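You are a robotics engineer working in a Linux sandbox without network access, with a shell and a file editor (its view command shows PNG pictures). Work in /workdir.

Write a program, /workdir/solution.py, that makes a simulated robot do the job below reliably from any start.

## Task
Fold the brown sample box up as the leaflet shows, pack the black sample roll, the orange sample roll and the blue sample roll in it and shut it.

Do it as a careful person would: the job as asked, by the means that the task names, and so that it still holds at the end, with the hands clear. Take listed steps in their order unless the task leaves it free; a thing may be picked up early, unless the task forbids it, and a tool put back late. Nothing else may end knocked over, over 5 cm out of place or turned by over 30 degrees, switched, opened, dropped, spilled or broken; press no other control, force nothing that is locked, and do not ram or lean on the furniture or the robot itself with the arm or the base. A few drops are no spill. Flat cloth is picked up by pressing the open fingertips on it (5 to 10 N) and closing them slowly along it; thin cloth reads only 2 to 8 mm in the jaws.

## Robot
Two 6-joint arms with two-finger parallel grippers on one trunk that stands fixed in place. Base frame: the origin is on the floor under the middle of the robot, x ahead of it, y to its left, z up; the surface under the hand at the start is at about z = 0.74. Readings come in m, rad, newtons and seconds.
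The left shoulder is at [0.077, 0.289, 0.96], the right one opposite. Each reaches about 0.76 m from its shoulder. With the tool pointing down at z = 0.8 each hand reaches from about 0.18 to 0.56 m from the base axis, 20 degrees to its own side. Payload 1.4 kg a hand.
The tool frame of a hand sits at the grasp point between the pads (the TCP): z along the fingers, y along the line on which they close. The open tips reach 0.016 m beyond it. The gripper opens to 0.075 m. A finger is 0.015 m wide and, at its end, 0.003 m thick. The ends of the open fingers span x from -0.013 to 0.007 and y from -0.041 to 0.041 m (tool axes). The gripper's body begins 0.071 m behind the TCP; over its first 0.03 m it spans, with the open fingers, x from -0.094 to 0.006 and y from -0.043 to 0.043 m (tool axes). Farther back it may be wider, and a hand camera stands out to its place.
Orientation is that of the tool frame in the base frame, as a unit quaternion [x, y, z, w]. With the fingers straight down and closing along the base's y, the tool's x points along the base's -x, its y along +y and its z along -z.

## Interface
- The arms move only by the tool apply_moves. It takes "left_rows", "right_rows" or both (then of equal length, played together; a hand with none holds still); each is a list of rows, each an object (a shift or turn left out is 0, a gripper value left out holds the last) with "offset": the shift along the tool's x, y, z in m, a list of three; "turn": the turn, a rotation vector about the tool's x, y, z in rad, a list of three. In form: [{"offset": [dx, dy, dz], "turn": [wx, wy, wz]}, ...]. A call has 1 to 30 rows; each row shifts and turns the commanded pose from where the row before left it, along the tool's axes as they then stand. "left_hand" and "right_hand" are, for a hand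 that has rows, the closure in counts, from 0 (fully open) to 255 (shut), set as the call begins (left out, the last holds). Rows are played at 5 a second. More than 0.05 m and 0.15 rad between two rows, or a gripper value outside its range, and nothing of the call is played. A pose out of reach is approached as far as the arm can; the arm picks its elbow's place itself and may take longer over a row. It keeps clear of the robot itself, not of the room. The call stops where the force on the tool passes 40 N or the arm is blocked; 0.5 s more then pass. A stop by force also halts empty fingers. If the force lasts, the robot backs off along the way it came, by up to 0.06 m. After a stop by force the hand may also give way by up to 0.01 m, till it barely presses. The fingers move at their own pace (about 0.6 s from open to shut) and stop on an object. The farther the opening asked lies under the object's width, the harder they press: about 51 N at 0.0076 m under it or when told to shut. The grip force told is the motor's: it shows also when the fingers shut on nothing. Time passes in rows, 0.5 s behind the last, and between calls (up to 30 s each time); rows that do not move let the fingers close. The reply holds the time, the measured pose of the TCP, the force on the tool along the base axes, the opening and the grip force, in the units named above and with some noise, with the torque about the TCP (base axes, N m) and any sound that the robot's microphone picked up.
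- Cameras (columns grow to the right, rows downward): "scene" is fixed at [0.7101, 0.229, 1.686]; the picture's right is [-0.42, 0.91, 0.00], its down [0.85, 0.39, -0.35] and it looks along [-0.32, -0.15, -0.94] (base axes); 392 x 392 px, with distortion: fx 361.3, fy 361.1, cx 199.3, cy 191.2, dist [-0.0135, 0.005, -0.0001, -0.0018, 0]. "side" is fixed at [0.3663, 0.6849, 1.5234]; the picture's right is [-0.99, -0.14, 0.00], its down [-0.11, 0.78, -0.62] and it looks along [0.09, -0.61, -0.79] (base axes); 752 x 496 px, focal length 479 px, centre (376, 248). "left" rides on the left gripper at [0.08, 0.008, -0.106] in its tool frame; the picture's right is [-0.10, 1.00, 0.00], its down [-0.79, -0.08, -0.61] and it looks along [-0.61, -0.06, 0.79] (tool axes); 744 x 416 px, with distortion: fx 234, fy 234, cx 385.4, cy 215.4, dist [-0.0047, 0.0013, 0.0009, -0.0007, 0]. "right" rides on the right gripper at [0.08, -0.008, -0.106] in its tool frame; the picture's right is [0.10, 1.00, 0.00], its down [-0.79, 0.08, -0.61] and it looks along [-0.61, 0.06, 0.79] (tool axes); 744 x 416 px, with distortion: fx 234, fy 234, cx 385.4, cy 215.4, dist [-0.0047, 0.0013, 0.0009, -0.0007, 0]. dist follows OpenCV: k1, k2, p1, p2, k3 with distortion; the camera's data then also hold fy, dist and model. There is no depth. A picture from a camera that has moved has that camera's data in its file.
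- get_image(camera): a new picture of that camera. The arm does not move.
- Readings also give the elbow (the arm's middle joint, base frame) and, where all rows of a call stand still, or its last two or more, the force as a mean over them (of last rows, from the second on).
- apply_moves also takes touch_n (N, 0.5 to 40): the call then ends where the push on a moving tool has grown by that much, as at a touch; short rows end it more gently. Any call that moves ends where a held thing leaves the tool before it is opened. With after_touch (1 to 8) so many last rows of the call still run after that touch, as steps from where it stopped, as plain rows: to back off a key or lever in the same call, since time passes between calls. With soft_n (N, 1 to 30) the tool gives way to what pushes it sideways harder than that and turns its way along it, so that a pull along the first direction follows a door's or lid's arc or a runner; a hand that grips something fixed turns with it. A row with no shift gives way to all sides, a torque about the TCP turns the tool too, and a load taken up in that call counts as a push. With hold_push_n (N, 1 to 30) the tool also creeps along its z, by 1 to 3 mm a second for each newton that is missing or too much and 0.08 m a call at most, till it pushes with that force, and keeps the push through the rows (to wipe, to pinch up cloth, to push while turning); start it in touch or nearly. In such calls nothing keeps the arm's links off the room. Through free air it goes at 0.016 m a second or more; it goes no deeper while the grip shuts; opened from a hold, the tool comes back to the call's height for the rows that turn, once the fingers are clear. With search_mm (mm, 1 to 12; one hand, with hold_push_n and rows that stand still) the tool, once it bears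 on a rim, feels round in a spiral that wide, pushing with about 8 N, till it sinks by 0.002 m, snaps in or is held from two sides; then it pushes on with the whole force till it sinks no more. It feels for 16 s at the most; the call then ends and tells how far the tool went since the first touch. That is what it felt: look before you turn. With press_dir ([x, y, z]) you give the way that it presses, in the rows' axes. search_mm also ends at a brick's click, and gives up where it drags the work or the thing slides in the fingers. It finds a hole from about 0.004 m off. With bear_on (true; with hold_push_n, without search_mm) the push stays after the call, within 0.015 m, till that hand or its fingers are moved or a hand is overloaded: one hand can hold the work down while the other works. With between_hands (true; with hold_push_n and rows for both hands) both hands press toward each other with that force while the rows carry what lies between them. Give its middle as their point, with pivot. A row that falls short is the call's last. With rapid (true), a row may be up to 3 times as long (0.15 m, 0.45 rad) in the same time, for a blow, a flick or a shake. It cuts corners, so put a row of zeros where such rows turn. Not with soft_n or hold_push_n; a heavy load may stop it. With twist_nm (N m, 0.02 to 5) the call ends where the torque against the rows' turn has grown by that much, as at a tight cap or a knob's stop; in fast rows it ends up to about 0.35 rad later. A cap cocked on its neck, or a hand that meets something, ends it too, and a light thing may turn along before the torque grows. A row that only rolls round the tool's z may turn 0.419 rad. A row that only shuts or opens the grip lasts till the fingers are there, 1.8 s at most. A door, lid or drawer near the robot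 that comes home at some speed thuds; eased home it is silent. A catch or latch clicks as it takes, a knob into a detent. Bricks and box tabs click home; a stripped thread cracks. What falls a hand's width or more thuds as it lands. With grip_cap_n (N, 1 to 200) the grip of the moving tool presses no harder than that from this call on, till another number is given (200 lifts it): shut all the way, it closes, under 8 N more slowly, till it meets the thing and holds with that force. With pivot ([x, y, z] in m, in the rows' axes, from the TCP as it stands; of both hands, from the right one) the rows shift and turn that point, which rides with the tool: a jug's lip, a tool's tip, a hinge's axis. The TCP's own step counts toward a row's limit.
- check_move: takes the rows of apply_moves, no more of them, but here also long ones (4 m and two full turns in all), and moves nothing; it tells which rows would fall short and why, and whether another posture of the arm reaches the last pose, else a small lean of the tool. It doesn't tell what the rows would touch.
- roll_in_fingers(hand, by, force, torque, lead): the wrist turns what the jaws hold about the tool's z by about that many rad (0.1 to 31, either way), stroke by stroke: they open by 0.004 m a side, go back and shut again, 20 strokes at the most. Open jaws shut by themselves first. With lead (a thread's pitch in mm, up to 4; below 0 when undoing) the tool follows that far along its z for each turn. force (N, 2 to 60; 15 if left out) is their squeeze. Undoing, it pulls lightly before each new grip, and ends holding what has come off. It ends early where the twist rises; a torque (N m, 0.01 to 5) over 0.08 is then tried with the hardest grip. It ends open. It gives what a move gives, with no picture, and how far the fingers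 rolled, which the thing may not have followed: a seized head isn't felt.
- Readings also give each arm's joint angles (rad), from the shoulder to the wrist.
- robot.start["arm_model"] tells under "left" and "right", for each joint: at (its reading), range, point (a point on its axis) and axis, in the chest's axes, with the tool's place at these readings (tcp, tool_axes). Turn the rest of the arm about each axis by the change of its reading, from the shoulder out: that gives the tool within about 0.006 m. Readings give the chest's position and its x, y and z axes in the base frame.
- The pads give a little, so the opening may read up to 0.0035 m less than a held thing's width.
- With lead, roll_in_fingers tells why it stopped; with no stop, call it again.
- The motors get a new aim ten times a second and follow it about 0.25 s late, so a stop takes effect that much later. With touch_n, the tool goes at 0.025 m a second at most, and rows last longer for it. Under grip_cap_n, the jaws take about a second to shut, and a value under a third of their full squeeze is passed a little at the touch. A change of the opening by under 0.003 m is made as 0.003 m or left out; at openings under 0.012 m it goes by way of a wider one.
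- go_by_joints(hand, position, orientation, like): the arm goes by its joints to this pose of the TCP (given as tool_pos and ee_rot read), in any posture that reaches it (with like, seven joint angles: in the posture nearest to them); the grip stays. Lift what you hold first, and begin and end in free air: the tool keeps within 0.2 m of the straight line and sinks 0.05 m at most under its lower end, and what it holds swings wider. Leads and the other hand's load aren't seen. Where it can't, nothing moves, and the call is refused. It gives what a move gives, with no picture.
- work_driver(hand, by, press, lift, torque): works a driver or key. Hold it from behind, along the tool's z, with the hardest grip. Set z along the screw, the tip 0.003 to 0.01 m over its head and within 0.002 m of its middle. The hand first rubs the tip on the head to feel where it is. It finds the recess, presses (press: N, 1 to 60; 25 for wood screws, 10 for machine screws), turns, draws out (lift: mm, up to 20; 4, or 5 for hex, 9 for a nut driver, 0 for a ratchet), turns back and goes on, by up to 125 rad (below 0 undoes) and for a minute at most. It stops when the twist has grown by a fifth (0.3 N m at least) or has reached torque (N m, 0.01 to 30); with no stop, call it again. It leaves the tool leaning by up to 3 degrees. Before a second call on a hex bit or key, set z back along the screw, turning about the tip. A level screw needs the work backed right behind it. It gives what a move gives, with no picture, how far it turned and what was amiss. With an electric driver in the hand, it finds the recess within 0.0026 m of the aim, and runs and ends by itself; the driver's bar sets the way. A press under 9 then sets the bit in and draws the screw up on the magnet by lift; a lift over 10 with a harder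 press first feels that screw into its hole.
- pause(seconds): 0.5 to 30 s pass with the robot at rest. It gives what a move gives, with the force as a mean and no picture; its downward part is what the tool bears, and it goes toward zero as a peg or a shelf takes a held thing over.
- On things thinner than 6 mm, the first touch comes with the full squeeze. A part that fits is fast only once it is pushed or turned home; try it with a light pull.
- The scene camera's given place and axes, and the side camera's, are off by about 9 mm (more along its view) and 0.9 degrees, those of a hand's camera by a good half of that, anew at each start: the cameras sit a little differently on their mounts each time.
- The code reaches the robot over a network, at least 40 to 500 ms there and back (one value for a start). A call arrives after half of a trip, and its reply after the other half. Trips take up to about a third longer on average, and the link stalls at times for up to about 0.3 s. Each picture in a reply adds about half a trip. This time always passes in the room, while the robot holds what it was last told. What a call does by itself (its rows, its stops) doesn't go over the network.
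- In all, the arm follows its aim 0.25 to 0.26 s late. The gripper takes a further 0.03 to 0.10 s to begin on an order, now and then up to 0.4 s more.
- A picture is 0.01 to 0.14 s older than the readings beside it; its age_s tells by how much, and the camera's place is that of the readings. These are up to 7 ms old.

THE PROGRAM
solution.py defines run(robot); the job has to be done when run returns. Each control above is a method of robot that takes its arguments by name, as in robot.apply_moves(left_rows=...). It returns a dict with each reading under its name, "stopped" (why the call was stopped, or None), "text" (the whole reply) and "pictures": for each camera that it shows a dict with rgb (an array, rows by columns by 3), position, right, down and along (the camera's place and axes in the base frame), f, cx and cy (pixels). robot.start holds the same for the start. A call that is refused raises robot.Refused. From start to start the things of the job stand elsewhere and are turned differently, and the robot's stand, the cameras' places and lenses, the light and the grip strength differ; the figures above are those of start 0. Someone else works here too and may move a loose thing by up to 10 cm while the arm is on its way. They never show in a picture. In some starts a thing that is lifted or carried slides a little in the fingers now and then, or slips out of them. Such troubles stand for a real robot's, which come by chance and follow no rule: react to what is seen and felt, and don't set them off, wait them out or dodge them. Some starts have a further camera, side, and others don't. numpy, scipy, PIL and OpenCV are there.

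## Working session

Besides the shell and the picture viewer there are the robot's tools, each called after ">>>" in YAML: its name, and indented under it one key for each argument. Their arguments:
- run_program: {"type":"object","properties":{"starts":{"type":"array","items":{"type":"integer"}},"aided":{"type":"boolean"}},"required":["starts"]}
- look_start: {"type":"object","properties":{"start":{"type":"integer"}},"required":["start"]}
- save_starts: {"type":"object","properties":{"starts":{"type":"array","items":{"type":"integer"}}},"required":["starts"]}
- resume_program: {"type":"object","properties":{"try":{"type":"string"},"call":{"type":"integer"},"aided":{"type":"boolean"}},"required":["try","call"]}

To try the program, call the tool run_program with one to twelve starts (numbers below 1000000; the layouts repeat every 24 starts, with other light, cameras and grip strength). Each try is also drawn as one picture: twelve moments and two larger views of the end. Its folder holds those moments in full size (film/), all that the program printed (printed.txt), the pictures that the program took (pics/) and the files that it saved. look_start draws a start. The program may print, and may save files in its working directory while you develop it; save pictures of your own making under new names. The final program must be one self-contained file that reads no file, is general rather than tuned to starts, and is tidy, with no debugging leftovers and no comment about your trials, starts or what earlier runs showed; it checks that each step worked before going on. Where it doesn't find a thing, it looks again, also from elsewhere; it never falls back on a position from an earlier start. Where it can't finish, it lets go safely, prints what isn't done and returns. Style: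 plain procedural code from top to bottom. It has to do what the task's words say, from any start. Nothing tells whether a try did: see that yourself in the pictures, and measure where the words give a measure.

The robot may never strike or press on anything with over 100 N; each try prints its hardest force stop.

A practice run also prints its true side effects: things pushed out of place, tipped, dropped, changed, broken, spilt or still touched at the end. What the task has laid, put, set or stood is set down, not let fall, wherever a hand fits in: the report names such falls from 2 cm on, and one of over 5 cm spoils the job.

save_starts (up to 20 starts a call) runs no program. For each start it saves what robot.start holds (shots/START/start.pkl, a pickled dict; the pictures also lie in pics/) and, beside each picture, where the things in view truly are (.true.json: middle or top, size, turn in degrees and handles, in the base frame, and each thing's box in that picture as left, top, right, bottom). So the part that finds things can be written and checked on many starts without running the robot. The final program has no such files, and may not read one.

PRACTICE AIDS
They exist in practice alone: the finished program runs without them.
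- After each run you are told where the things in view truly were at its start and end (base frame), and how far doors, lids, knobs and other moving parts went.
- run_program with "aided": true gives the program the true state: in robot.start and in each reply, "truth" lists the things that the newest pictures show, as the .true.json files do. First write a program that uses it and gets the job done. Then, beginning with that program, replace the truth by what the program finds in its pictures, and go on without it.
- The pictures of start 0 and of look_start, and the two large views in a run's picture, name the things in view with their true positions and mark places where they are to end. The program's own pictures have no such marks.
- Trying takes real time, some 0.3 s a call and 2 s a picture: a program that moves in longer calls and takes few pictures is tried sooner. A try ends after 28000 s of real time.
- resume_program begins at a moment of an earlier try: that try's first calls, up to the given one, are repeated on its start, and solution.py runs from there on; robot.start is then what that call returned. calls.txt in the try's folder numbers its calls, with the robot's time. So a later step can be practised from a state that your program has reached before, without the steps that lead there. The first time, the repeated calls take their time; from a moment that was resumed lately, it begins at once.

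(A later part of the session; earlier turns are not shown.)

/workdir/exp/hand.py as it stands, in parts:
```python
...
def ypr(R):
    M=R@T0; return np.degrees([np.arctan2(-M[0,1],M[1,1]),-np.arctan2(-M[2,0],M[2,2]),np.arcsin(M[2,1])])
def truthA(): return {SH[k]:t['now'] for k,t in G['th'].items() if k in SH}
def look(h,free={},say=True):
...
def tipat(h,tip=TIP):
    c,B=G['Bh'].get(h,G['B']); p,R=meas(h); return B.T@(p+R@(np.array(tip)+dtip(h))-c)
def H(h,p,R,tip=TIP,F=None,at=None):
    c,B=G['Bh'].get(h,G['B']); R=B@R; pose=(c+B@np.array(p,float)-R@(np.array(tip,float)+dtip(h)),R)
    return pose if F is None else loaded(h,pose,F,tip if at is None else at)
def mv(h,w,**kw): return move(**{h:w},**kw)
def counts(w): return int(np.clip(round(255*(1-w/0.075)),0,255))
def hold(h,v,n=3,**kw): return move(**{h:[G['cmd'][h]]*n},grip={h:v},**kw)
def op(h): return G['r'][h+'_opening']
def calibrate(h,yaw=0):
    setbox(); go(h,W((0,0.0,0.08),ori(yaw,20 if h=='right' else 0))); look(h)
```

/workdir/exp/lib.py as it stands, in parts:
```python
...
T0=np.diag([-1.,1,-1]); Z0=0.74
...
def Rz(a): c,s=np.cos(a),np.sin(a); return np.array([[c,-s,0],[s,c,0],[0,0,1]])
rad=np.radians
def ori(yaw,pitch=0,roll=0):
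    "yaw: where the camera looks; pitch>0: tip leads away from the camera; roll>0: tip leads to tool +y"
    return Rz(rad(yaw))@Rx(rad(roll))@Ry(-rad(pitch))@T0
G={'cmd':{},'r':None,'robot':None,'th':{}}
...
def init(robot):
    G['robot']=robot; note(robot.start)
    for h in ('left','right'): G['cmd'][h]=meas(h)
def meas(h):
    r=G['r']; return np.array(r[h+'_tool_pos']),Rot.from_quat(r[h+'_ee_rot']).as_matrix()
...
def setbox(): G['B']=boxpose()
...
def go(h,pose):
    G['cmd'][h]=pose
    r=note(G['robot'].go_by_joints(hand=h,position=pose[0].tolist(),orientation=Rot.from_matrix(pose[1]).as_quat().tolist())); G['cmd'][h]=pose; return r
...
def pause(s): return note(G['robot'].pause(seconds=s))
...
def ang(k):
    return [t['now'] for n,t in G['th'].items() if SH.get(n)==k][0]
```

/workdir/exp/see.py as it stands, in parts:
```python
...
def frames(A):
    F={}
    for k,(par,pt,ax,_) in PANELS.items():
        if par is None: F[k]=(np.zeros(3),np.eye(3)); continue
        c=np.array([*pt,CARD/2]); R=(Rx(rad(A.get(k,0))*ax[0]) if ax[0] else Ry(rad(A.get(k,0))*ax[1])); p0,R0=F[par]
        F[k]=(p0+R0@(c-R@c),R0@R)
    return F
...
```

>>> run_program:
  starts: [16]
  aided: true

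```text
start 16: the program ran to its end; ended at 99 s after 85 calls; force stops 0; side effects: none; picture: runs/025_start16/film.png
truly, at the start (base frame, m): brown sample box middle [0.401, 0.112, 0.741], turned 2.0 degrees; black sample roll middle [0.259, -0.205, 0.752], turned -180.0 degrees; brown sample box inside top [0.401, 0.114, 0.743], turned 2.0 degrees; orange sample roll middle [0.545, -0.114, 0.752], turned 149.0 degrees; blue sample roll middle [0.496, -0.197, 0.752], turned -14.0 degrees; brown sample box left side middle [0.301, 0.109, 0.741], turned to 0.0 degrees (shut 90.0, open 0.0); brown sample box left front ear middle [0.305, 0.003, 0.741], turned to 0.0 degrees (shut 90.0, open 0.0); brown sample box left back ear middle [0.298, 0.214, 0.741], turned to 0.0 degrees (shut 90.0, open 0.0); brown sample box front wall middle [0.405, 0.007, 0.741], turned to -0.0 degrees (shut 90.0, open 0.0); brown sample box inner wall middle [0.406, -0.038, 0.741], turned to 0.0 degrees (shut 90.0, open 0.0); brown sample box wall top middle [0.406, -0.016, 0.741], turned to 0.0 degrees (shut 90.0, open 0.0); brown sample box back wall middle [0.398, 0.218, 0.741], turned to -0.0 degrees (shut 90.0, open 0.0); brown sample box right side middle [0.502, 0.116, 0.741], turned to 0.0 degrees (shut 90.0, open 0.0); brown sample box right front ear middle [0.505, 0.009, 0.741], turned to 0.0 degrees (shut 90.0, open 0.0); brown sample box left lid wing middle [0.303, 0.318, 0.741], turned to 0.0 degrees (shut 90.0, open 0.0); brown sample box right back ear middle [0.498, 0.221, 0.741], turned to 0.0 degrees (shut 90.0, open 0.0)
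truly, at the end (base frame, m): brown sample box middle [0.416, 0.113, 0.742], turned 3.0 degrees; black sample roll middle [0.259, -0.205, 0.752], turned -180.0 degrees; brown sample box inside top [0.415, 0.115, 0.743], turned 3.0 degrees; orange sample roll middle [0.545, -0.114, 0.752], turned 149.0 degrees; blue sample roll middle [0.496, -0.197, 0.752], turned -14.0 degrees; brown sample box right side middle [0.516, 0.119, 0.742], turned to 0.9 degrees (shut 90.0, open 0.0); brown sample box right front ear middle [0.522, 0.012, 0.742], turned to 0.0 degrees (shut 90.0, open 0.0); brown sample box right back ear middle [0.51, 0.224, 0.742], turned to 0.1 degrees (shut 90.0, open 0.0); brown sample box front wall middle [0.422, 0.007, 0.742], turned to 0.0 degrees (shut 90.0, open 0.0); brown sample box back wall middle [0.409, 0.219, 0.742], turned to -0.0 degrees (shut 90.0, open 0.0); brown sample box wall top middle [0.423, -0.015, 0.742], turned to 0.0 degrees (shut 90.0, open 0.0); brown sample box inner wall middle [0.424, -0.037, 0.742], turned to 0.0 degrees (shut 90.0, open 0.0); brown sample box left side middle [0.315, 0.107, 0.742], turned to 0.0 degrees (shut 90.0, open 0.0); brown sample box right lid wing middle [0.494, 0.327, 0.742], turned to 0.0 degrees (shut 90.0, open 0.0); brown sample box left front ear middle [0.322, 0.001, 0.742], turned to 0.0 degrees (shut 90.0, open 0.0); brown sample box left back ear middle [0.309, 0.212, 0.742], turned to 0.1 degrees (shut 90.0, open 0.0)
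truly, parts that move: brown sample box left side turns from 90 (shut) to 0 (open) degrees: 0 at the start, 0 to 0 on the way, 0 at the end; brown sample box left front ear turns from 90 (shut) to 0 (open) degrees: 0 at the start, 0 to 0 on the way, 0 at the end; brown sample box left back ear turns from 90 (shut) to 0 (open) degrees: 0 at the start, 0 to 0.1 on the way, 0.1 at the end; brown sample box front wall turns from 90 (shut) to 0 (open) degrees: -0 at the start, -0 to -0 on the way, 0 at the end; brown sample box inner wall turns from 90 (shut) to 0 (open) degrees: 0 at the start, 0 to 0 on the way, 0 at the end; brown sample box wall top turns from 90 (shut) to 0 (open) degrees: 0 at the start, 0 to 0 on the way, 0 at the end; brown sample box back wall turns from 90 (shut) to 0 (open) degrees: -0 at the start, -0 to -0 on the way, -0 at the end; brown sample box right side turns from 90 (shut) to 0 (open) degrees: 0 at the start, 0 to 14.8 on the way, 0.9 at the end
7   1.5] F [  4.  -3. -28.]
A9.5 w48.7 g0.0 RS0.0 roll 4.6 inner [59.1  3.9] outer in wall [107.7   7.8] F [  2.  -1. -28.]
0.0
   see l w74.2 [49.3 -0.8  5.9] [123.3  -0.5   0.2] [-89.6  -1.6  -4.5] 99 113 {}
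   see l w51.9 [67.7  0.2  2.7] [119.6  -0.3  -0. ] [-90.5  -0.7  -3.1] 82 93 {}
A2.0 w51.9 g17.9 RS0.4 roll -2.8 inner [67.8  2.9] outer in wall [119.6   0.1] F [-12.   6. -29.]
A3.5 w51.9 g17.5 RS2.5 roll -1.3 inner [67.9  3.1] outer in wall [119.8   0.3] F [ -1.   0. -29.]
A5.0 w51.9 g17.4 RS4.9 roll 0.4 inner [67.3  3.4] outer in wall [119.2   0.6] F [  2.  -1. -29.]
A6.5 w51.6 g17.7 RS6.9 roll 2.0 inner [67.6  3.8] outer in wall [119.4   1. ] F [  6.  -4. -30.]
A8.0 w51.6 g17.7 RS8.7 roll 3.3 inner [68.1  3.5] outer in wall [119.9   0.6] F [ -6.   3. -30.]
A9.5 w51.3 g16.9 RS10.7 roll 4.8 inner [67.9  3.7] outer in wall [119.6   0.9] F [ -3.   2. -30.]
A11.0 w51.3 g17.6 RS12.4 roll 6.4 inner [67.9  4. ] outer in wall [119.8   1.5] F [ -3.   1. -31.]
A12.5 w51.0 g18.2 RS13.9 roll 7.8 inner [67.8  4.5] outer in wall [119.6   2.3] F [ -6.   3. -30.]
A14.0 w34.8 g0.0 RS0.0 roll 8.9 inner [68.8  4.8] outer in wall [103.2  10.2] F [ -0.   1. -31.]
0.0
   see l w54.2 [69.3 -2.7  4.1] [123.3  -2.2  -0.5] [-89.3  -1.   -4.8] 108 120 {}
   see l w40.6 [79.3 -1.4  2.7] [119.9  -1.5  -0.1] [-90.1  -1.   -3.9] 82 89 {}
A2.0 w40.3 g18.0 RS0.8 roll -3.0 inner [79.5  2.9] outer in wall [119.7   0.2] F [-10.   5. -28.]
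A3.5 w40.3 g17.5 RS2.6 roll -1.3 inner [79.3  2.8] outer in wall [119.5   0.2] F [ 11.  -6. -29.]
A5.0 w40.3 g18.3 RS4.3 roll 0.1 inner [79.5  3.2] outer in wall [119.8   0.4] F [  8.  -5. -29.]
A6.5 w40.0 g18.3 RS6.0 roll 1.8 inner [79.5  3.1] outer in wall [119.5   0.4] F [ 12.  -7. -30.]
A8.0 w40.0 g17.8 RS7.3 roll 2.9 inner [79.4  3.2] outer in wall [119.5   0.4] F [  1.  -1. -30.]
A9.5 w40.0 g18.2 RS8.9 roll 4.5 inner [79.9  3.3] outer in wall [120.1   0.4] F [  3.  -2. -30.]
A11.0 w39.7 g17.8 RS10.4 roll 6.0 inner [80.6  3.9] outer in wall [120.6   1. ] F [  1.  -1. -31.]
A12.5 w39.7 g18.4 RS11.9 roll 7.5 inner [79.3  3.7] outer in wall [119.4   1. ] F [  2.  -1. -31.]
A14.0 w39.7 g17.4 RS13.1 roll 9.0 inner [79.9  4. ] outer in wall [120.1   1.4] F [ -1.  -0. -31.]
A15.5 w39.4 g18.1 RS14.8 roll 10.6 inner [79.6  4.2] outer in wall [119.6   1.7] F [  1.  -0. -32.]
STOPPED stopped in row 1 (left hand): the arm was blocked (hand on something outsid
A17.0 w33.3 g0.1 RS0.9 roll 12.2 inner [83.9  4.7] outer in wall [116.6  11.2] F [0. 0. 0.]
0.9
```

```bash
cd /workdir; head -14 runs/025_start16/printed.txt
```

```text
tips left [-0.0851 -2.1002 10.3613] 0.12832323087725456
   see l w75.1 [-35.    5.8  82.5] [40.1  4.2 81.3] [-91.1  -2.4  -0.9] 104 114 {}
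   see l w74.5 [51.2  0.6  4.8] [125.6   0.8   0.2] [-89.7  -1.8  -3.5] 110 116 {}
   see l w60.9 [59.3  0.3  2.9] [120.1   0.1   0.1] [-89.9  -1.4  -2.8] 76 90 {}
A2.0 w60.9 g6.9 RS1.0 roll -1.9 inner [59.2  3.3] outer in wall [120.1   0.7] F [ -4.   3. -26.]
A3.5 w60.6 g6.6 RS2.9 roll -0.8 inner [58.9  2.9] outer in wall [119.5   0.1] F [ -1.   1. -26.]
A5.0 w60.6 g6.4 RS5.4 roll 0.9 inner [58.7  3.5] outer in wall [119.4   0.9] F [ -1.   1. -27.]
A6.5 w60.3 g12.5 RS7.8 roll 2.5 inner [58.2  3.5] outer in wall [118.7   1.1] F [  7.  -3. -27.]
A8.0 w60.3 g11.9 RS9.6 roll 3.8 inner [59.   3.9] outer in wall [119.7   1.5] F [  4.  -3. -28.]
A9.5 w48.7 g0.0 RS0.0 roll 4.6 inner [59.1  3.9] outer in wall [107.7   7.8] F [  2.  -1. -28.]
0.0
   see l w74.2 [49.3 -0.8  5.9] [123.3  -0.5   0.2] [-89.6  -1.6  -4.5] 99 113 {}
   see l w51.9 [67.7  0.2  2.7] [119.6  -0.3  -0. ] [-90.5  -0.7  -3.1] 82 93 {}
A2.0 w51.9 g17.9 RS0.4 roll -2.8 inner [67.8  2.9] outer in wall [119.6   0.1] F [-12.   6. -29.]
```

```bash
cd /workdir; cat > exp/e3.py <<'E'
def run(robot):
    init(robot); setbox(); h='left'
    go('right',(np.array([0.3,-0.3,0.95]),T0)); calibrate(h,-90)
    for P,S,u0 in ((22,32,0.066),(22,45,0.066)):
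        setbox(); w=0.126-u0; hold(h,counts(w),2,grip_cap_n=200); tip=(0,-w/2,0.016); r0=-2; R=ori(-90,0,r0)
        mv(h,H(h,(u0,0,0.03),R,tip)); look(h,say=False)
        mv(h,H(h,(u0,0,0.008),R,tip))
        mv(h,H(h,(u0,0,-0.002),R,tip,(0,0,-P),(0,-0.01,0.016)),step=0.005); look(h)
        hold(h,255,5,grip_cap_n=14); w0=w=op(h); look(h)
        tip=(0,-w/2,0.016); p0=tipat(h,tip); p0[2]=0.003; Bh=G['Bh'][h]
        for A in (3,6,9,12,15,18,21,25,30,36,42,50):
            G['Bh'][h]=Bh; tip=(0,-w/2,0.016)
            r=mv(h,H(h,p0,ori(-90,0,r0+A),tip,(0,0,-P)),grip_cap_n=min(S,14+(A-3)*2.5)); w=op(h)
            f=look(h,say=False); o,Rw=frames(truthA())['RS']
            print('A%.1f w%.1f g%.1f RS%.1f'%(A,w*1000,r['left_grasp_force'],ang('RS')),'roll %.1f'%ypr(f['box'][1].T@meas(h)[1])[2],'inner',(tipat(h,(0,-w/2,.016))*1000).round(1)[::2],'outer in wall',(Rw.T@(tipat(h,(0,w/2,.016))-o)*1000).round(1)[::2],'M',r['left_moment'][1])
            if ang('RS')<2 and A>8: break
        hold(h,0,3); p,R=meas(h); mv(h,(p+[0,0,0.04],R)); print(ang('RS'))
        if ang('RS')>8: break
E
./mk e3
```

```text
(no output)
```

>>> run_program:
  starts: [16]
  aided: true

```text
start 16: the program ran to its end; ended at 51 s after 35 calls; force stops 0; side effects: none; picture: runs/026_start16/film.png
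truly, at the start (base frame, m): brown sample box middle [0.401, 0.112, 0.741], turned 2.0 degrees; black sample roll middle [0.259, -0.205, 0.752], turned -180.0 degrees; brown sample box inside top [0.401, 0.114, 0.743], turned 2.0 degrees; orange sample roll middle [0.545, -0.114, 0.752], turned 149.0 degrees; blue sample roll middle [0.496, -0.197, 0.752], turned -14.0 degrees; brown sample box left side middle [0.301, 0.109, 0.741], turned to 0.0 degrees (shut 90.0, open 0.0); brown sample box left front ear middle [0.305, 0.003, 0.741], turned to 0.0 degrees (shut 90.0, open 0.0); brown sample box left back ear middle [0.298, 0.214, 0.741], turned to 0.0 degrees (shut 90.0, open 0.0); brown sample box front wall middle [0.405, 0.007, 0.741], turned to -0.0 degrees (shut 90.0, open 0.0); brown sample box inner wall middle [0.406, -0.038, 0.741], turned to 0.0 degrees (shut 90.0, open 0.0); brown sample box wall top middle [0.406, -0.016, 0.741], turned to 0.0 degrees (shut 90.0, open 0.0); brown sample box back wall middle [0.398, 0.218, 0.741], turned to -0.0 degrees (shut 90.0, open 0.0); brown sample box right side middle [0.502, 0.116, 0.741], turned to 0.0 degrees (shut 90.0, open 0.0); brown sample box right front ear middle [0.505, 0.009, 0.741], turned to 0.0 degrees (shut 90.0, open 0.0); brown sample box left lid wing middle [0.303, 0.318, 0.741], turned to 0.0 degrees (shut 90.0, open 0.0); brown sample box right back ear middle [0.498, 0.221, 0.741], turned to 0.0 degrees (shut 90.0, open 0.0)
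truly, at the end (base frame, m): brown sample box middle [0.405, 0.113, 0.742], turned 2.0 degrees; black sample roll middle [0.259, -0.205, 0.752], turned -180.0 degrees; brown sample box inside top [0.405, 0.115, 0.743], turned 2.0 degrees; orange sample roll middle [0.545, -0.114, 0.752], turned 149.0 degrees; blue sample roll middle [0.496, -0.197, 0.752], turned -14.0 degrees; brown sample box right side middle [0.506, 0.116, 0.742], turned to 0.1 degrees (shut 90.0, open 0.0); brown sample box right front ear middle [0.509, 0.01, 0.742], turned to 0.0 degrees (shut 90.0, open 0.0); brown sample box right back ear middle [0.502, 0.221, 0.742], turned to 0.1 degrees (shut 90.0, open 0.0); brown sample box front wall middle [0.408, 0.007, 0.742], turned to 0.1 degrees (shut 90.0, open 0.0); brown sample box back wall middle [0.402, 0.219, 0.742], turned to -0.0 degrees (shut 90.0, open 0.0); brown sample box wall top middle [0.409, -0.015, 0.742], turned to -0.0 degrees (shut 90.0, open 0.0); brown sample box inner wall middle [0.41, -0.037, 0.742], turned to -0.0 degrees (shut 90.0, open 0.0); brown sample box left side middle [0.305, 0.11, 0.742], turned to 0.0 degrees (shut 90.0, open 0.0); brown sample box right lid wing middle [0.49, 0.325, 0.742], turned to 0.0 degrees (shut 90.0, open 0.0); brown sample box left front ear middle [0.308, 0.004, 0.742], turned to 0.0 degrees (shut 90.0, open 0.0); brown sample box left back ear middle [0.302, 0.215, 0.742], turned to 0.1 degrees (shut 90.0, open 0.0)
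truly, parts that move: brown sample box left side turns from 90 (shut) to 0 (open) degrees: 0 at the start, 0 to 0 on the way, 0 at the end; brown sample box left front ear turns from 90 (shut) to 0 (open) degrees: 0 at the start, 0 to 0 on the way, 0 at the end; brown sample box left back ear turns from 90 (shut) to 0 (open) degrees: 0 at the start, 0 to 0.1 on the way, 0.1 at the end; brown sample box front wall turns from 90 (shut) to 0 (open) degrees: -0 at the start, -0 to 0.1 on the way, 0.1 at the end; brown sample box inner wall turns from 90 (shut) to 0 (open) degrees: 0 at the start, 0 to 0 on the way, -0 at the end; brown sample box wall top turns from 90 (shut) to 0 (open) degrees: 0 at the start, 0 to 0 on the way, -0 at the end; brown sample box back wall turns from 90 (shut) to 0 (open) degrees: -0 at the start, -0 to -0 on the way, -0 at the end; brown sample box right side turns from 90 (shut) to 0 (open) degrees: 0 at the start, 0 to 8.7 on the way, 0.1 at the end
tips left [-0.0997 -2.0944 10.3804] 0.12889992372766967
   see l w75.1 [-35.3   6.7  83.6] [39.8  5.  82.3] [-91.2  -2.5  -1.1] 106 117 {}
   see l w59.7 [64.5  0.9  3. ] [124.1   1.1  -0.3] [-89.6  -0.8  -3.2] 108 117 {}
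   see l w53.9 [66.   1.   2.9] [119.9   0.9   0.3] [-89.9  -1.   -2.8] 73 86 {}
A3.0 w53.9 g10.2 RS4.4 roll 0.4 inner [66.1  3.3] outer in wall [120.    0.7] M 0.9
A6.0 w53.4 g17.1 RS8.7 roll 3.2 inner [65.6  4.1] outer in wall [119.3   1.4] M 0.87
A9.0 w0.0 g23.5 RS0.1 roll 4.0 inner [72.8  4.7] outer in wall [72.8  4.7] M 0.21
0.1
   see l w59.7 [65.8  1.3  3.2] [125.4   1.7   0.2] [-89.4  -1.3  -2.9] 120 124 {}
   see l w52.5 [67.4  1.5  2.4] [119.8   1.7  -0.5] [-89.7  -1.1  -3.2] 83 97 {}
A3.0 w52.2 g12.2 RS3.9 roll -0.2 inner [67.4  3.2] outer in wall [119.6   0.4] M 0.87
A6.0 w51.9 g18.2 RS8.6 roll 3.3 inner [67.6  3.8] outer in wall [119.8   1.1] M 0.73
A9.0 w0.0 g3.0 RS0.0 roll 3.7 inner [72.   4.6] outer in wall [72.   4.6] M 0.21
0.1
```

```bash
cd /workdir; cat > exp/e3.py <<'E'
def run(robot):
    init(robot); setbox(); h='left'; r0,P,S=2,18,10
    go('right',(np.array([0.3,-0.3,0.95]),T0)); calibrate(h)
    w=0.075; tip=(0,w/2,0.016); R=ori(0,0,r0); u=-0.097
    mv(h,H(h,(u,-0.066,0.03),R,tip)); look(h)
    mv(h,H(h,(u,-0.066,0.008),R,tip))
    mv(h,H(h,(u,-0.066,0.001),R,tip,(0,0,-P),(0,0.01,0.016)),step=0.005); look(h)
    hold(h,255,5,grip_cap_n=S); look(h); p0=tipat(h,(0,op(h)/2,0.016)); p0[2]=0.003
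    for A in (10,20,30,38):
        mv(h,H(h,p0,ori(0,0,r0-A),(0,op(h)/2,0.016),(0,0,-P)),ang=0.1); print('a%d w%.1f'%(A,op(h)*1000),ang('LFE'))
    hold(h,0,2); print('open',ang('LFE'))
    mv(h,H(h,p0+[0,-0.03,0.07],ori(0,0,10)))
    def P_(th,d): return H(h,(u,-0.0832-d*np.cos(rad(th)),0.0015+d*np.sin(rad(th))),ori(0,0,90-th))
    for T in (90,90,105,120,135,150):
        setbox(); t0=ang('LFE'); a=max(t0,45); hold(h,counts(0.022),2)
        mv(h,P_(a,0.075)); look(h,say=False); mv(h,P_(a,0.06)); mv(h,P_(a,0.022),step=0.01)
        hold(h,255,5,grip_cap_n=25); 
        mv(h,[P_(t,0.022) for t in np.linspace(a,T,8)[1:]]); t1=ang('LFE'); 
        hold(h,counts(0.014),3); mv(h,P_(T,0.08)); t2=ang('LFE'); pause(5)
        print('from',t0,'to',t1,'back to',t2,ang('LFE'),'box',G['th']['']['centre'],G['th']['']['tilt'])
    pause(30); print(ang('LFE'))
E
./mk e3
```

```text
(no output)
```

>>> run_program:
  starts: [16]
  aided: true

```text
start 16: the program ran to its end; ended at 180 s after 77 calls; force stops 1, the hardest at 43 N; side effects: none; picture: runs/027_start16/film.png
truly, at the start (base frame, m): brown sample box middle [0.401, 0.112, 0.741], turned 2.0 degrees; black sample roll middle [0.259, -0.205, 0.752], turned -180.0 degrees; brown sample box inside top [0.401, 0.114, 0.743], turned 2.0 degrees; orange sample roll middle [0.545, -0.114, 0.752], turned 149.0 degrees; blue sample roll middle [0.496, -0.197, 0.752], turned -14.0 degrees; brown sample box left side middle [0.301, 0.109, 0.741], turned to 0.0 degrees (shut 90.0, open 0.0); brown sample box left front ear middle [0.305, 0.003, 0.741], turned to 0.0 degrees (shut 90.0, open 0.0); brown sample box left back ear middle [0.298, 0.214, 0.741], turned to 0.0 degrees (shut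 90.0, open 0.0); brown sample box front wall middle [0.405, 0.007, 0.741], turned to -0.0 degrees (shut 90.0, open 0.0); brown sample box inner wall middle [0.406, -0.038, 0.741], turned to 0.0 degrees (shut 90.0, open 0.0); brown sample box wall top middle [0.406, -0.016, 0.741], turned to 0.0 degrees (shut 90.0, open 0.0); brown sample box back wall middle [0.398, 0.218, 0.741], turned to -0.0 degrees (shut 90.0, open 0.0); brown sample box right side middle [0.502, 0.116, 0.741], turned to 0.0 degrees (shut 90.0, open 0.0); brown sample box right front ear middle [0.505, 0.009, 0.741], turned to 0.0 degrees (shut 90.0, open 0.0); brown sample box left lid wing middle [0.303, 0.318, 0.741], turned to 0.0 degrees (shut 90.0, open 0.0); brown sample box right back ear middle [0.498, 0.221, 0.741], turned to 0.0 degrees (shut 90.0, open 0.0)
truly, at the end (base frame, m): brown sample box middle [0.407, 0.226, 0.742], turned -4.0 degrees; black sample roll middle [0.259, -0.205, 0.752], turned -180.0 degrees; brown sample box inside top [0.407, 0.228, 0.743], turned -4.0 degrees; orange sample roll middle [0.545, -0.114, 0.752], turned 149.0 degrees; blue sample roll middle [0.496, -0.197, 0.752], turned -14.0 degrees; brown sample box left side middle [0.307, 0.232, 0.741], turned to -0.0 degrees (shut 90.0, open 0.0); brown sample box left front ear middle [0.3, 0.126, 0.744], turned to 7.2 degrees (shut 90.0, open 0.0); brown sample box left back ear middle [0.314, 0.337, 0.742], turned to 0.2 degrees (shut 90.0, open 0.0); brown sample box front wall middle [0.401, 0.121, 0.742], turned to 0.1 degrees (shut 90.0, open 0.0); brown sample box wall top middle [0.399, 0.098, 0.742], turned to -0.0 degrees (shut 90.0, open 0.0); brown sample box back wall middle [0.414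, 0.332, 0.742], turned to 0.0 degrees (shut 90.0, open 0.0); brown sample box inner wall middle [0.398, 0.076, 0.742], turned to -0.0 degrees (shut 90.0, open 0.0); brown sample box right side middle [0.508, 0.22, 0.742], turned to 0.1 degrees (shut 90.0, open 0.0); brown sample box left lid wing middle [0.329, 0.44, 0.742], turned to 0.0 degrees (shut 90.0, open 0.0); brown sample box right front ear middle [0.501, 0.113, 0.742], turned to 0.1 degrees (shut 90.0, open 0.0); brown sample box right back ear middle [0.514, 0.325, 0.742], turned to 0.4 degrees (shut 90.0, open 0.0)
truly, parts that move: brown sample box left side turns from 90 (shut) to 0 (open) degrees: 0 at the start, -0.1 to 0 on the way, -0 at the end; brown sample box left front ear turns from 90 (shut) to 0 (open) degrees: 0 at the start, 0 to 41.1 on the way, 7.2 at the end; brown sample box left back ear turns from 90 (shut) to 0 (open) degrees: 0 at the start, 0 to 0.2 on the way, 0.2 at the end; brown sample box front wall turns from 90 (shut) to 0 (open) degrees: -0 at the start, -0 to 0.1 on the way, 0.1 at the end; brown sample box inner wall turns from 90 (shut) to 0 (open) degrees: 0 at the start, 0 to 0 on the way, -0 at the end; brown sample box wall top turns from 90 (shut) to 0 (open) degrees: 0 at the start, 0 to 0 on the way, -0 at the end; brown sample box back wall turns from 90 (shut) to 0 (open) degrees: -0 at the start, -0.1 to 0.1 on the way, 0 at the end; brown sample box right side turns from 90 (shut) to 0 (open) degrees: 0 at the start, 0 to 0.1 on the way, 0.1 at the end
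tips left [-0.1189 -2.0935 10.2583] 0.1560240051382538
   see l w75.1 [ -3.  -29.4  74. ] [-1.5 45.6 77.4] [-0.9 -2.   2.6] 172 220 {}
   see l w75.1 [ -91.7 -138.5   29.5] [-91.1 -63.5  32.9] [-0.4  1.   2.4] 110 125 {}
   see l w74.8 [ -95.1 -140.5   -0.2] [-94.6 -65.8   3.1] [-0.2  0.2  2.5] 103 106 {}
   see l w60.6 [ -96.2 -132.4    1.7] [-95.6 -71.8   4.3] [-0.3 -0.3  2.3] 98 103 {}
a10 w57.7 11.7
a20 w54.2 23.7
a30 w45.2 32.3
a38 w45.2 41.1
open 15.3
   | left hand out of reach, approached as far as the arm can: row 3 (row 3: joint 4 at its end (1 is at the shoulder); short by 0.01 m and 0.105 rad)
from 15.3 to 8.7 back to 8.8 8.8 box [0.399, 0.121, 0.742] 0
from 8.8 to 8.5 back to 8.5 8.5 box [0.399, 0.124, 0.742] 0
from 8.5 to 0.5 back to 7.9 7.9 box [0.4, 0.135, 0.742] 0
from 7.9 to 0.0 back to 7.4 7.4 box [0.406, 0.162, 0.742] 0
from 7.4 to 7.5 back to 7.5 7.5 box [0.414, 0.235, 0.742] 0
   | the left forearm leant on something, up to 28 N
STOPPED stopped in row 14 (left hand): the force on the tool passed its limit at 43
from 7.5 to 7.2 back to 7.2 7.2 box [0.407, 0.226, 0.742] 0
7.2
```

```bash
cd /workdir; cat > exp/e3.py <<'E'
def run(robot):
    init(robot); setbox(); h='left'; r0,P,S=2,18,10
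    go('right',(np.array([0.3,-0.3,0.95]),T0)); calibrate(h)
    w=0.075; tip=(0,w/2,0.016); R=ori(0,0,r0); u=-0.097
    mv(h,H(h,(u,-0.066,0.03),R,tip)); look(h)
    mv(h,H(h,(u,-0.066,0.008),R,tip))
    mv(h,H(h,(u,-0.066,0.001),R,tip,(0,0,-P),(0,0.01,0.016)),step=0.005); look(h)
    hold(h,255,5,grip_cap_n=S); look(h); p0=tipat(h,(0,op(h)/2,0.016)); p0[2]=0.003
    for A in (10,20,30,38,45):
        mv(h,H(h,p0,ori(0,0,r0-A),(0,op(h)/2,0.016),(0,0,-P)),ang=0.1); print('a%d w%.1f'%(A,op(h)*1000),ang('LFE'))
    hold(h,0,2); print('open',ang('LFE'))
    mv(h,H(h,p0+[0,0,0.03],ori(0,0,0),tip))
    for T,wait in ((90,0),(90,0),(90,20),(105,0),(120,0),(135,0),(150,0)):
        setbox(); t0=ang('LFE')
        mv(h,H(h,(u,-0.075,0.06),ori(0,0,0),tip)); look(h,say=False); mv(h,H(h,(u,-0.075,0.01),ori(0,0,0),tip))
        mv(h,H(h,(u,-0.075,0.001),ori(0,0,0),tip,(0,0,-14)),step=0.005)
        hold(h,255,5,grip_cap_n=12)
        if op(h)>0.01: mv(h,H(h,(u,-0.078,0.001),ori(0,0,-25),(0,op(h)/2,0.016),(0,0,-14))); hold(h,255,5,grip_cap_n=20)
        w=op(h); setbox(); look(h,say=False)
        def P_(th,d): return H(h,(u,-0.0832-d*np.cos(rad(th)),0.0015+d*np.sin(rad(th))),ori(0,0,90-th))
        a=ang('LFE'); mv(h,[P_(t,0.006) for t in np.linspace(a,T,6)[1:]]); t1=ang('LFE')
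        if wait: pause(wait)
        hold(h,counts(0.014),3); mv(h,P_(T,0.08)); t2=ang('LFE'); hold(h,0,1); pause(5)
        print('w',w,'from',t0,'to',t1,'back to',t2,ang('LFE'),'box',G['th']['']['centre'],G['th']['']['tilt'])
    pause(30); print(ang('LFE'))
E
./mk e3
```

```text
(no output)
```

>>> run_program:
  starts: [16]
  aided: true

```text
start 16: the program ran to its end; ended at 248 s after 98 calls; force stops 0; side effects: none; picture: runs/028_start16/film.png
truly, at the start (base frame, m): brown sample box middle [0.401, 0.112, 0.741], turned 2.0 degrees; black sample roll middle [0.259, -0.205, 0.752], turned -180.0 degrees; brown sample box inside top [0.401, 0.114, 0.743], turned 2.0 degrees; orange sample roll middle [0.545, -0.114, 0.752], turned 149.0 degrees; blue sample roll middle [0.496, -0.197, 0.752], turned -14.0 degrees; brown sample box left side middle [0.301, 0.109, 0.741], turned to 0.0 degrees (shut 90.0, open 0.0); brown sample box left front ear middle [0.305, 0.003, 0.741], turned to 0.0 degrees (shut 90.0, open 0.0); brown sample box left back ear middle [0.298, 0.214, 0.741], turned to 0.0 degrees (shut 90.0, open 0.0); brown sample box front wall middle [0.405, 0.007, 0.741], turned to -0.0 degrees (shut 90.0, open 0.0); brown sample box inner wall middle [0.406, -0.038, 0.741], turned to 0.0 degrees (shut 90.0, open 0.0); brown sample box wall top middle [0.406, -0.016, 0.741], turned to 0.0 degrees (shut 90.0, open 0.0); brown sample box back wall middle [0.398, 0.218, 0.741], turned to -0.0 degrees (shut 90.0, open 0.0); brown sample box right side middle [0.502, 0.116, 0.741], turned to 0.0 degrees (shut 90.0, open 0.0); brown sample box right front ear middle [0.505, 0.009, 0.741], turned to 0.0 degrees (shut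 90.0, open 0.0); brown sample box left lid wing middle [0.303, 0.318, 0.741], turned to 0.0 degrees (shut 90.0, open 0.0); brown sample box right back ear middle [0.498, 0.221, 0.741], turned to 0.0 degrees (shut 90.0, open 0.0)
truly, at the end (base frame, m): brown sample box middle [0.336, 0.184, 0.742], turned -14.0 degrees; black sample roll middle [0.259, -0.205, 0.752], turned -180.0 degrees; brown sample box inside top [0.336, 0.185, 0.743], turned -14.0 degrees; orange sample roll middle [0.545, -0.114, 0.752], turned 149.0 degrees; blue sample roll middle [0.496, -0.197, 0.752], turned -14.0 degrees; brown sample box left front ear middle [0.215, 0.117, 0.762], turned to 62.2 degrees (shut 90.0, open 0.0); brown sample box left side middle [0.238, 0.208, 0.742], turned to 0.5 degrees (shut 90.0, open 0.0); brown sample box front wall middle [0.31, 0.081, 0.742], turned to -0.0 degrees (shut 90.0, open 0.0); brown sample box wall top middle [0.304, 0.059, 0.741], turned to 0.0 degrees (shut 90.0, open 0.0); brown sample box inner wall middle [0.299, 0.038, 0.742], turned to 0.0 degrees (shut 90.0, open 0.0); brown sample box left back ear middle [0.264, 0.31, 0.742], turned to 1.3 degrees (shut 90.0, open 0.0); brown sample box back wall middle [0.362, 0.286, 0.741], turned to 0.0 degrees (shut 90.0, open 0.0); brown sample box right side middle [0.433, 0.159, 0.742], turned to 0.0 degrees (shut 90.0, open 0.0); brown sample box right front ear middle [0.407, 0.056, 0.742], turned to 0.0 degrees (shut 90.0, open 0.0); brown sample box right back ear middle [0.459, 0.261, 0.742], turned to 1.4 degrees (shut 90.0, open 0.0); brown sample box left lid wing middle [0.299, 0.409, 0.742], turned to 0.1 degrees (shut 90.0, open 0.0)
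truly, parts that move: brown sample box left side turns from 90 (shut) to 0 (open) degrees: 0 at the start, -0.5 to 0.5 on the way, 0.5 at the end; brown sample box left front ear turns from 90 (shut) to 0 (open) degrees: 0 at the start, 0 to 116.1 on the way, 62.2 at the end; brown sample box left back ear turns from 90 (shut) to 0 (open) degrees: 0 at the start, 0 to 4.8 on the way, 1.3 at the end; brown sample box front wall turns from 90 (shut) to 0 (open) degrees: -0 at the start, -0 to 0.1 on the way, -0 at the end; brown sample box inner wall turns from 90 (shut) to 0 (open) degrees: 0 at the start, 0 to 0 on the way, 0 at the end; brown sample box wall top turns from 90 (shut) to 0 (open) degrees: 0 at the start, 0 to 0 on the way, 0 at the end; brown sample box back wall turns from 90 (shut) to 0 (open) degrees: -0 at the start, -0.1 to 5.1 on the way, 0 at the end; brown sample box right side turns from 90 (shut) to 0 (open) degrees: 0 at the start, 0 to 0 on the way, 0 at the end
tips left [-0.1189 -2.0935 10.2583] 0.1560240051382538
   see l w75.1 [ -3.  -29.4  74. ] [-1.5 45.6 77.4] [-0.9 -2.   2.6] 172 220 {}
   see l w75.1 [ -91.7 -138.8   29.7] [-91.7 -63.8  33.1] [0.1 1.  2.6] 114 129 {}
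   see l w74.8 [ -95.2 -140.8   -0.3] [-94.7 -66.1   2.7] [-0.2  0.3  2.3] 102 107 {}
   see l w61.5 [ -96.3 -132.2    1.6] [-95.7 -70.8   4. ] [-0.4 -0.2  2.2] 96 101 {}
a10 w60.9 11.9
a20 w55.7 23.9
a30 w45.5 32.5
a38 w45.5 41.5
a45 w45.2 49.5
open 20.4
w 0.0418 from 20.4 to 64.0 back to 34.1 34.1 box [0.393, 0.152, 0.742] 0
w 0.0029 from 34.1 to 88.8 back to 46.6 46.6 box [0.385, 0.159, 0.742] 0
w 0.0026 from 46.6 to 89.1 back to 50.7 50.7 box [0.377, 0.165, 0.742] 0
w 0.0026 from 50.7 to 101.1 back to 54.3 54.3 box [0.368, 0.176, 0.742] 0
   | left hand out of reach, approached as far as the arm can: row 4 (row 4: the arm would meet the robot's body; short by 0.004 m and 0.0 rad)
w 0.0026 from 54.3 to 107.5 back to 58.4 58.3 box [0.357, 0.193, 0.742] 0
   | left hand out of reach, approached as far as the arm can: row 7 (row 7: the arm would meet the robot's body; short by 0.003 m and 0.087 rad)
w 0.0026 from 58.3 to 105.4 back to 59.2 59.2 box [0.345, 0.183, 0.742] 0
   | left hand out of reach, approached as far as the arm can: row 5 (row 5: the arm would meet the robot's body; short by 0.005 m and 0.0 rad)
   | left hand out of reach, approached as far as the arm can: row 12 (row 12: the arm would meet the robot's body; short by 0.003 m and 0.105 rad)
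w 0.0026 from 59.2 to 116.1 back to 62.2 62.2 box [0.336, 0.184, 0.742] 0
62.2
```

```bash
cd /workdir
cat > exp/e3.py <<'E'
def run(robot):
    init(robot); setbox(); h='left'
    go('right',(np.array([0.3,-0.3,0.95]),T0)); calibrate(h,-90)
    R=ori(-90,0,0); mv(h,H(h,(0,0.03,0.01),R)); mv(h,H(h,(0,0.03,0.0),R,F=(0,0,-14)),step=0.01)
    for k in range(6):
        c=np.array(G['th']['']['centre']); d=0.436-c[0]; a=G['th']['']['yaw']
        if abs(d)<0.003: break
        p,R=G['cmd'][h]; mv(h,(p+[np.clip(d,-0.04,0.04),0,0],Rz(-rad(a)*.7)@R),step=0.01)
    p,R=meas(h); mv(h,[(p,R),(p+[0,0,0.04],R)]); setbox(); print(G['th']['']['centre'],G['th']['']['yaw']); look(h)
    w=0.06; hold(h,counts(w),2); tip=(0,w/2,.016); r0=30; P=18
    mv(h,H(h,(-0.074,0.03,0.04),ori(-90,0,r0),tip)); look(h)
    mv(h,H(h,(-0.074,0.03,0.008),ori(-90,0,r0),tip)); mv(h,H(h,(-0.074,0.03,0.001),ori(-90,0,r0),tip,(0,0,-P)),step=0.005); look(h)
    hold(h,255,5,grip_cap_n=18); look(h); p0=tipat(h,(0,op(h)/2,.016)); p0[2]=0.002; Bh=G['Bh'][h]
    for A in (30,22,15,8,0,-10,-20,-30,-40,-50):
        G['Bh'][h]=Bh; r=mv(h,[H(h,p0,ori(-90,0,A),(0,op(h)/2,.016),(0,0,-P))]*3,grip_cap_n=25); f=look(h,say=False); w=op(h)
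        print('A%d w%.1f g%.1f LS%.1f'%(A,w*1000,r['left_grasp_force'],ang('LS')),'roll %.1f'%ypr(f['box'][1].T@meas(h)[1])[2],'inner',(tipat(h,(0,w/2,.016))*1000).round(1)[::2],'M',r['left_moment'],'F',r['left_contact_force'],G['th']['']['tilt'])
    r=hold(h,0,4); print('open',ang('LS'),r['left_moment'],r['left_contact_force'])
    p,R=meas(h); mv(h,(p+[0,0,0.06],R)); print(ang('LS')); look(h)
E
./mk e3
```

```text
(no output)
```

>>> run_program:
  starts: [14]
  aided: true

```text
start 14: the program ran to its end; ended at 59 s after 44 calls; force stops 1, the hardest at 94 N; side effects: none; picture: runs/029_start14/film.png
truly, at the start (base frame, m): brown sample box middle [0.496, 0.073, 0.741], turned 6.0 degrees; black sample roll middle [0.59, -0.169, 0.752], turned 157.0 degrees; brown sample box inside top [0.496, 0.075, 0.743], turned 6.0 degrees; orange sample roll middle [0.405, -0.171, 0.752], turned -105.0 degrees; blue sample roll middle [0.697, -0.119, 0.752], turned -163.0 degrees; brown sample box left back ear middle [0.385, 0.167, 0.741], turned to 0.0 degrees (shut 90.0, open 0.0); brown sample box left side middle [0.396, 0.063, 0.741], turned to 0.0 degrees (shut 90.0, open 0.0); brown sample box left front ear middle [0.406, -0.043, 0.741], turned to 0.0 degrees (shut 90.0, open 0.0); brown sample box left lid wing middle [0.384, 0.272, 0.741], turned to 0.0 degrees (shut 90.0, open 0.0); brown sample box inner wall middle [0.511, -0.077, 0.741], turned to 0.0 degrees (shut 90.0, open 0.0); brown sample box wall top middle [0.508, -0.055, 0.741], turned to 0.0 degrees (shut 90.0, open 0.0); brown sample box back wall middle [0.485, 0.178, 0.741], turned to -0.0 degrees (shut 90.0, open 0.0); brown sample box front wall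 middle [0.506, -0.032, 0.741], turned to -0.0 degrees (shut 90.0, open 0.0); brown sample box lid middle [0.475, 0.278, 0.741], turned to 0.0 degrees (shut 90.0, open 0.0); brown sample box lid flap middle [0.466, 0.374, 0.741], turned to 0.0 degrees (shut 90.0, open 0.0); brown sample box right back ear middle [0.585, 0.187, 0.741], turned to 0.0 degrees (shut 90.0, open 0.0)
truly, at the end (base frame, m): brown sample box middle [0.502, 0.043, 0.742], turned 0.0 degrees; black sample roll middle [0.59, -0.169, 0.752], turned 157.0 degrees; brown sample box inside top [0.502, 0.045, 0.743], turned 0.0 degrees; orange sample roll middle [0.405, -0.171, 0.752], turned -105.0 degrees; blue sample roll middle [0.697, -0.119, 0.752], turned -163.0 degrees; brown sample box left side middle [0.412, 0.043, 0.759], turned to 64.7 degrees (shut 90.0, open 0.0); brown sample box left back ear middle [0.412, 0.148, 0.759], turned to 0.1 degrees (shut 90.0, open 0.0); brown sample box left front ear middle [0.413, -0.064, 0.759], turned to 0.0 degrees (shut 90.0, open 0.0); brown sample box back wall middle [0.501, 0.149, 0.742], turned to -0.0 degrees (shut 90.0, open 0.0); brown sample box front wall middle [0.503, -0.063, 0.742], turned to 0.3 degrees (shut 90.0, open 0.0); brown sample box wall top middle [0.503, -0.085, 0.742], turned to -0.1 degrees (shut 90.0, open 0.0); brown sample box left lid wing middle [0.409, 0.251, 0.742], turned to 0.0 degrees (shut 90.0, open 0.0); brown sample box inner wall middle [0.503, -0.107, 0.742], turned to -0.0 degrees (shut 90.0, open 0.0); brown sample box right side middle [0.603, 0.044, 0.742], turned to 1.1 degrees (shut 90.0, open 0.0); brown sample box lid middle [0.501, 0.249, 0.741], turned to 0.0 degrees (shut 90.0, open 0.0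); brown sample box right back ear middle [0.602, 0.149, 0.742], turned to 0.5 degrees (shut 90.0, open 0.0)
truly, parts that move: brown sample box left back ear turns from 90 (shut) to 0 (open) degrees: 0 at the start, 0 to 0.1 on the way, 0.1 at the end; brown sample box left side turns from 90 (shut) to 0 (open) degrees: 0 at the start, 0 to 113.8 on the way, 64.7 at the end; brown sample box left front ear turns from 90 (shut) to 0 (open) degrees: 0 at the start, 0 to 0 on the way, 0 at the end; brown sample box left lid wing turns from 90 (shut) to 0 (open) degrees: 0 at the start, 0 to 0 on the way, 0 at the end; brown sample box inner wall turns from 90 (shut) to 0 (open) degrees: 0 at the start, 0 to 0 on the way, -0 at the end; brown sample box wall top turns from 90 (shut) to 0 (open) degrees: 0 at the start, -0.1 to 0 on the way, -0.1 at the end; brown sample box back wall turns from 90 (shut) to 0 (open) degrees: -0 at the start, -0 to 0.3 on the way, -0 at the end; brown sample box front wall turns from 90 (shut) to 0 (open) degrees: -0 at the start, -0 to 0.5 on the way, 0.3 at the end
tips left [-2.2366  5.2376  3.9798] 0.26107405581439547
   see l w74.9 [-41.7   8.4  72.3] [33.2  8.4 69.9] [-89.9  -2.5  -2.2] 111 126 {}
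[0.438, 0.063, 0.742] 0.0
   see l w74.9 [-41.2  16.2  29.4] [31.4  6.3 45. ] [-97.7   1.4  11.8] 51 113 {}
   see l w60.1 [-130.6   42.3    9.6] [-78.2  42.   39. ] [-90.2  -1.3  29.3] 65 122 {}
   see l w60.8 [-125.7   25.7  -32.2] [-74.1  24.4  -0.1] [-91.4  -3.7  31.9] 53 85 {}
   see l w38.6 [-100.5   26.9  -21.2] [-68.5  25.7   0.3] [-92.1  -3.8  33.9] 56 71 {}
A30 w36.3 g21.9 LS8.3 roll 31.3 inner [-69.6   0.9] M [-0.07, -0.75, 0.09] F [-3.9, -0.1, 22.5] 0
A22 w26.5 g16.8 LS31.2 roll 22.1 inner [-77.4   2.4] M [0.06, -0.56, 0.16] F [-3.0, -3.1, 23.2] 0
A15 w2.7 g24.2 LS72.2 roll 16.3 inner [-75.1  -2.9] M [0.29, -0.51, 0.18] F [-3.1, 0.2, 17.9] 0
A8 w2.7 g24.0 LS80.6 roll 8.1 inner [-74.   -3.8] M [0.26, -0.39, 0.11] F [-2.6, -1.1, 18.7] 0
A0 w2.7 g24.4 LS88.5 roll 0.2 inner [-74.9  -4.7] M [0.35, -0.4, 0.09] F [-2.3, -0.5, 17.1] 0
A-10 w3.1 g26.0 LS97.4 roll -9.5 inner [-75.4  -4.3] M [0.1, -0.72, -0.04] F [-3.5, -0.1, 16.7] 0
A-20 w3.1 g24.3 LS105.5 roll -18.2 inner [-75.5  -3.4] M [0.16, -0.67, 0.11] F [-2.8, 0.7, 15.0] 0
A-30 w3.9 g22.4 LS111.5 roll -26.5 inner [-82.6   0.4] M [0.32, -0.73, 0.17] F [0.5, -0.5, 17.0] 0
STOPPED stopped in row 2 (left hand): the force on the tool passed its limit at 94 
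A-40 w2.7 g23.3 LS113.8 roll -28.2 inner [-82.7   3.6] M [-0.23, -0.45, 0.29] F [2.9, -0.3, 2.3] 1
   | left hand out of reach, approached as far as the arm can: row 2 (row 2: joint 4 at its end (1 is at the shoulder); short by 0.023 m and 0.07 rad)
A-50 w2.7 g22.3 LS113.6 roll -25.1 inner [-79.1   4.9] M [-0.12, -1.18, 0.21] F [-11.1, 6.5, 15.1] 0
open 65.1 [-0.53, -1.67, 0.16] [-9.6, 4.7, 19.2]
   | left hand out of reach, approached as far as the arm can: row 6 (row 6: joint 4 at its end (1 is at the shoulder); short by 0.029 m and 0.052 rad)
64.7
   see l w74.5 [-150.6   13.4  116.5] [-80.5  17.2  91.5] [-86.9   0.8 -19.6] 102 107 {}
```

```bash
cd /workdir
cat > exp/e3.py <<'E'
def run(robot):
    init(robot); setbox(); h='left'; P=22
    go('right',(np.array([0.3,-0.3,0.95]),T0)); calibrate(h,-90)
    for S,u0,pit,yw in ((14,.074,0,0),(14,.06,0,0),(16,.07,-30,0),(16,.07,25,0),(16,.07,0,8),(16,.07,0,-8),(19,.076,0,0)):
        setbox(); w=0.126-u0; hold(h,counts(w),2,grip_cap_n=200); xc=0.006 if pit>0 else -0.0045 if pit<0 else 0; tip=(xc,-w/2,0.016); r0=-2
        O=lambda r:ori(-90+yw,pit,r)
        mv(h,H(h,(u0,0,0.03),O(r0),tip)); look(h,say=False)
        mv(h,H(h,(u0,0,0.008),O(r0),tip))
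        mv(h,H(h,(u0,0,-0.001),O(r0),tip,(0,0,-P),(xc,-0.01,0.016)),step=0.005)
        hold(h,255,5,grip_cap_n=S); w0=w=op(h); look(h,say=False)
        tip=(xc,-w/2,0.016); p0=tipat(h,tip); p0[2]=0.003; out=[]
        for A in np.arange(3,30,1.5):
            r=mv(h,H(h,p0,O(r0+A),tip,(0,0,-P))); w=op(h); out.append(ang('RS'))
            if w<w0-0.005 or ang('RS')>17: break
        hold(h,counts(w+0.02),2); p,R=meas(h); mv(h,(p+[0,0,0.04],R)); print(S,u0,pit,yw,'w0',w0,out,'rest',ang('RS'))
E
./mk e3
```

```text
(no output)
```

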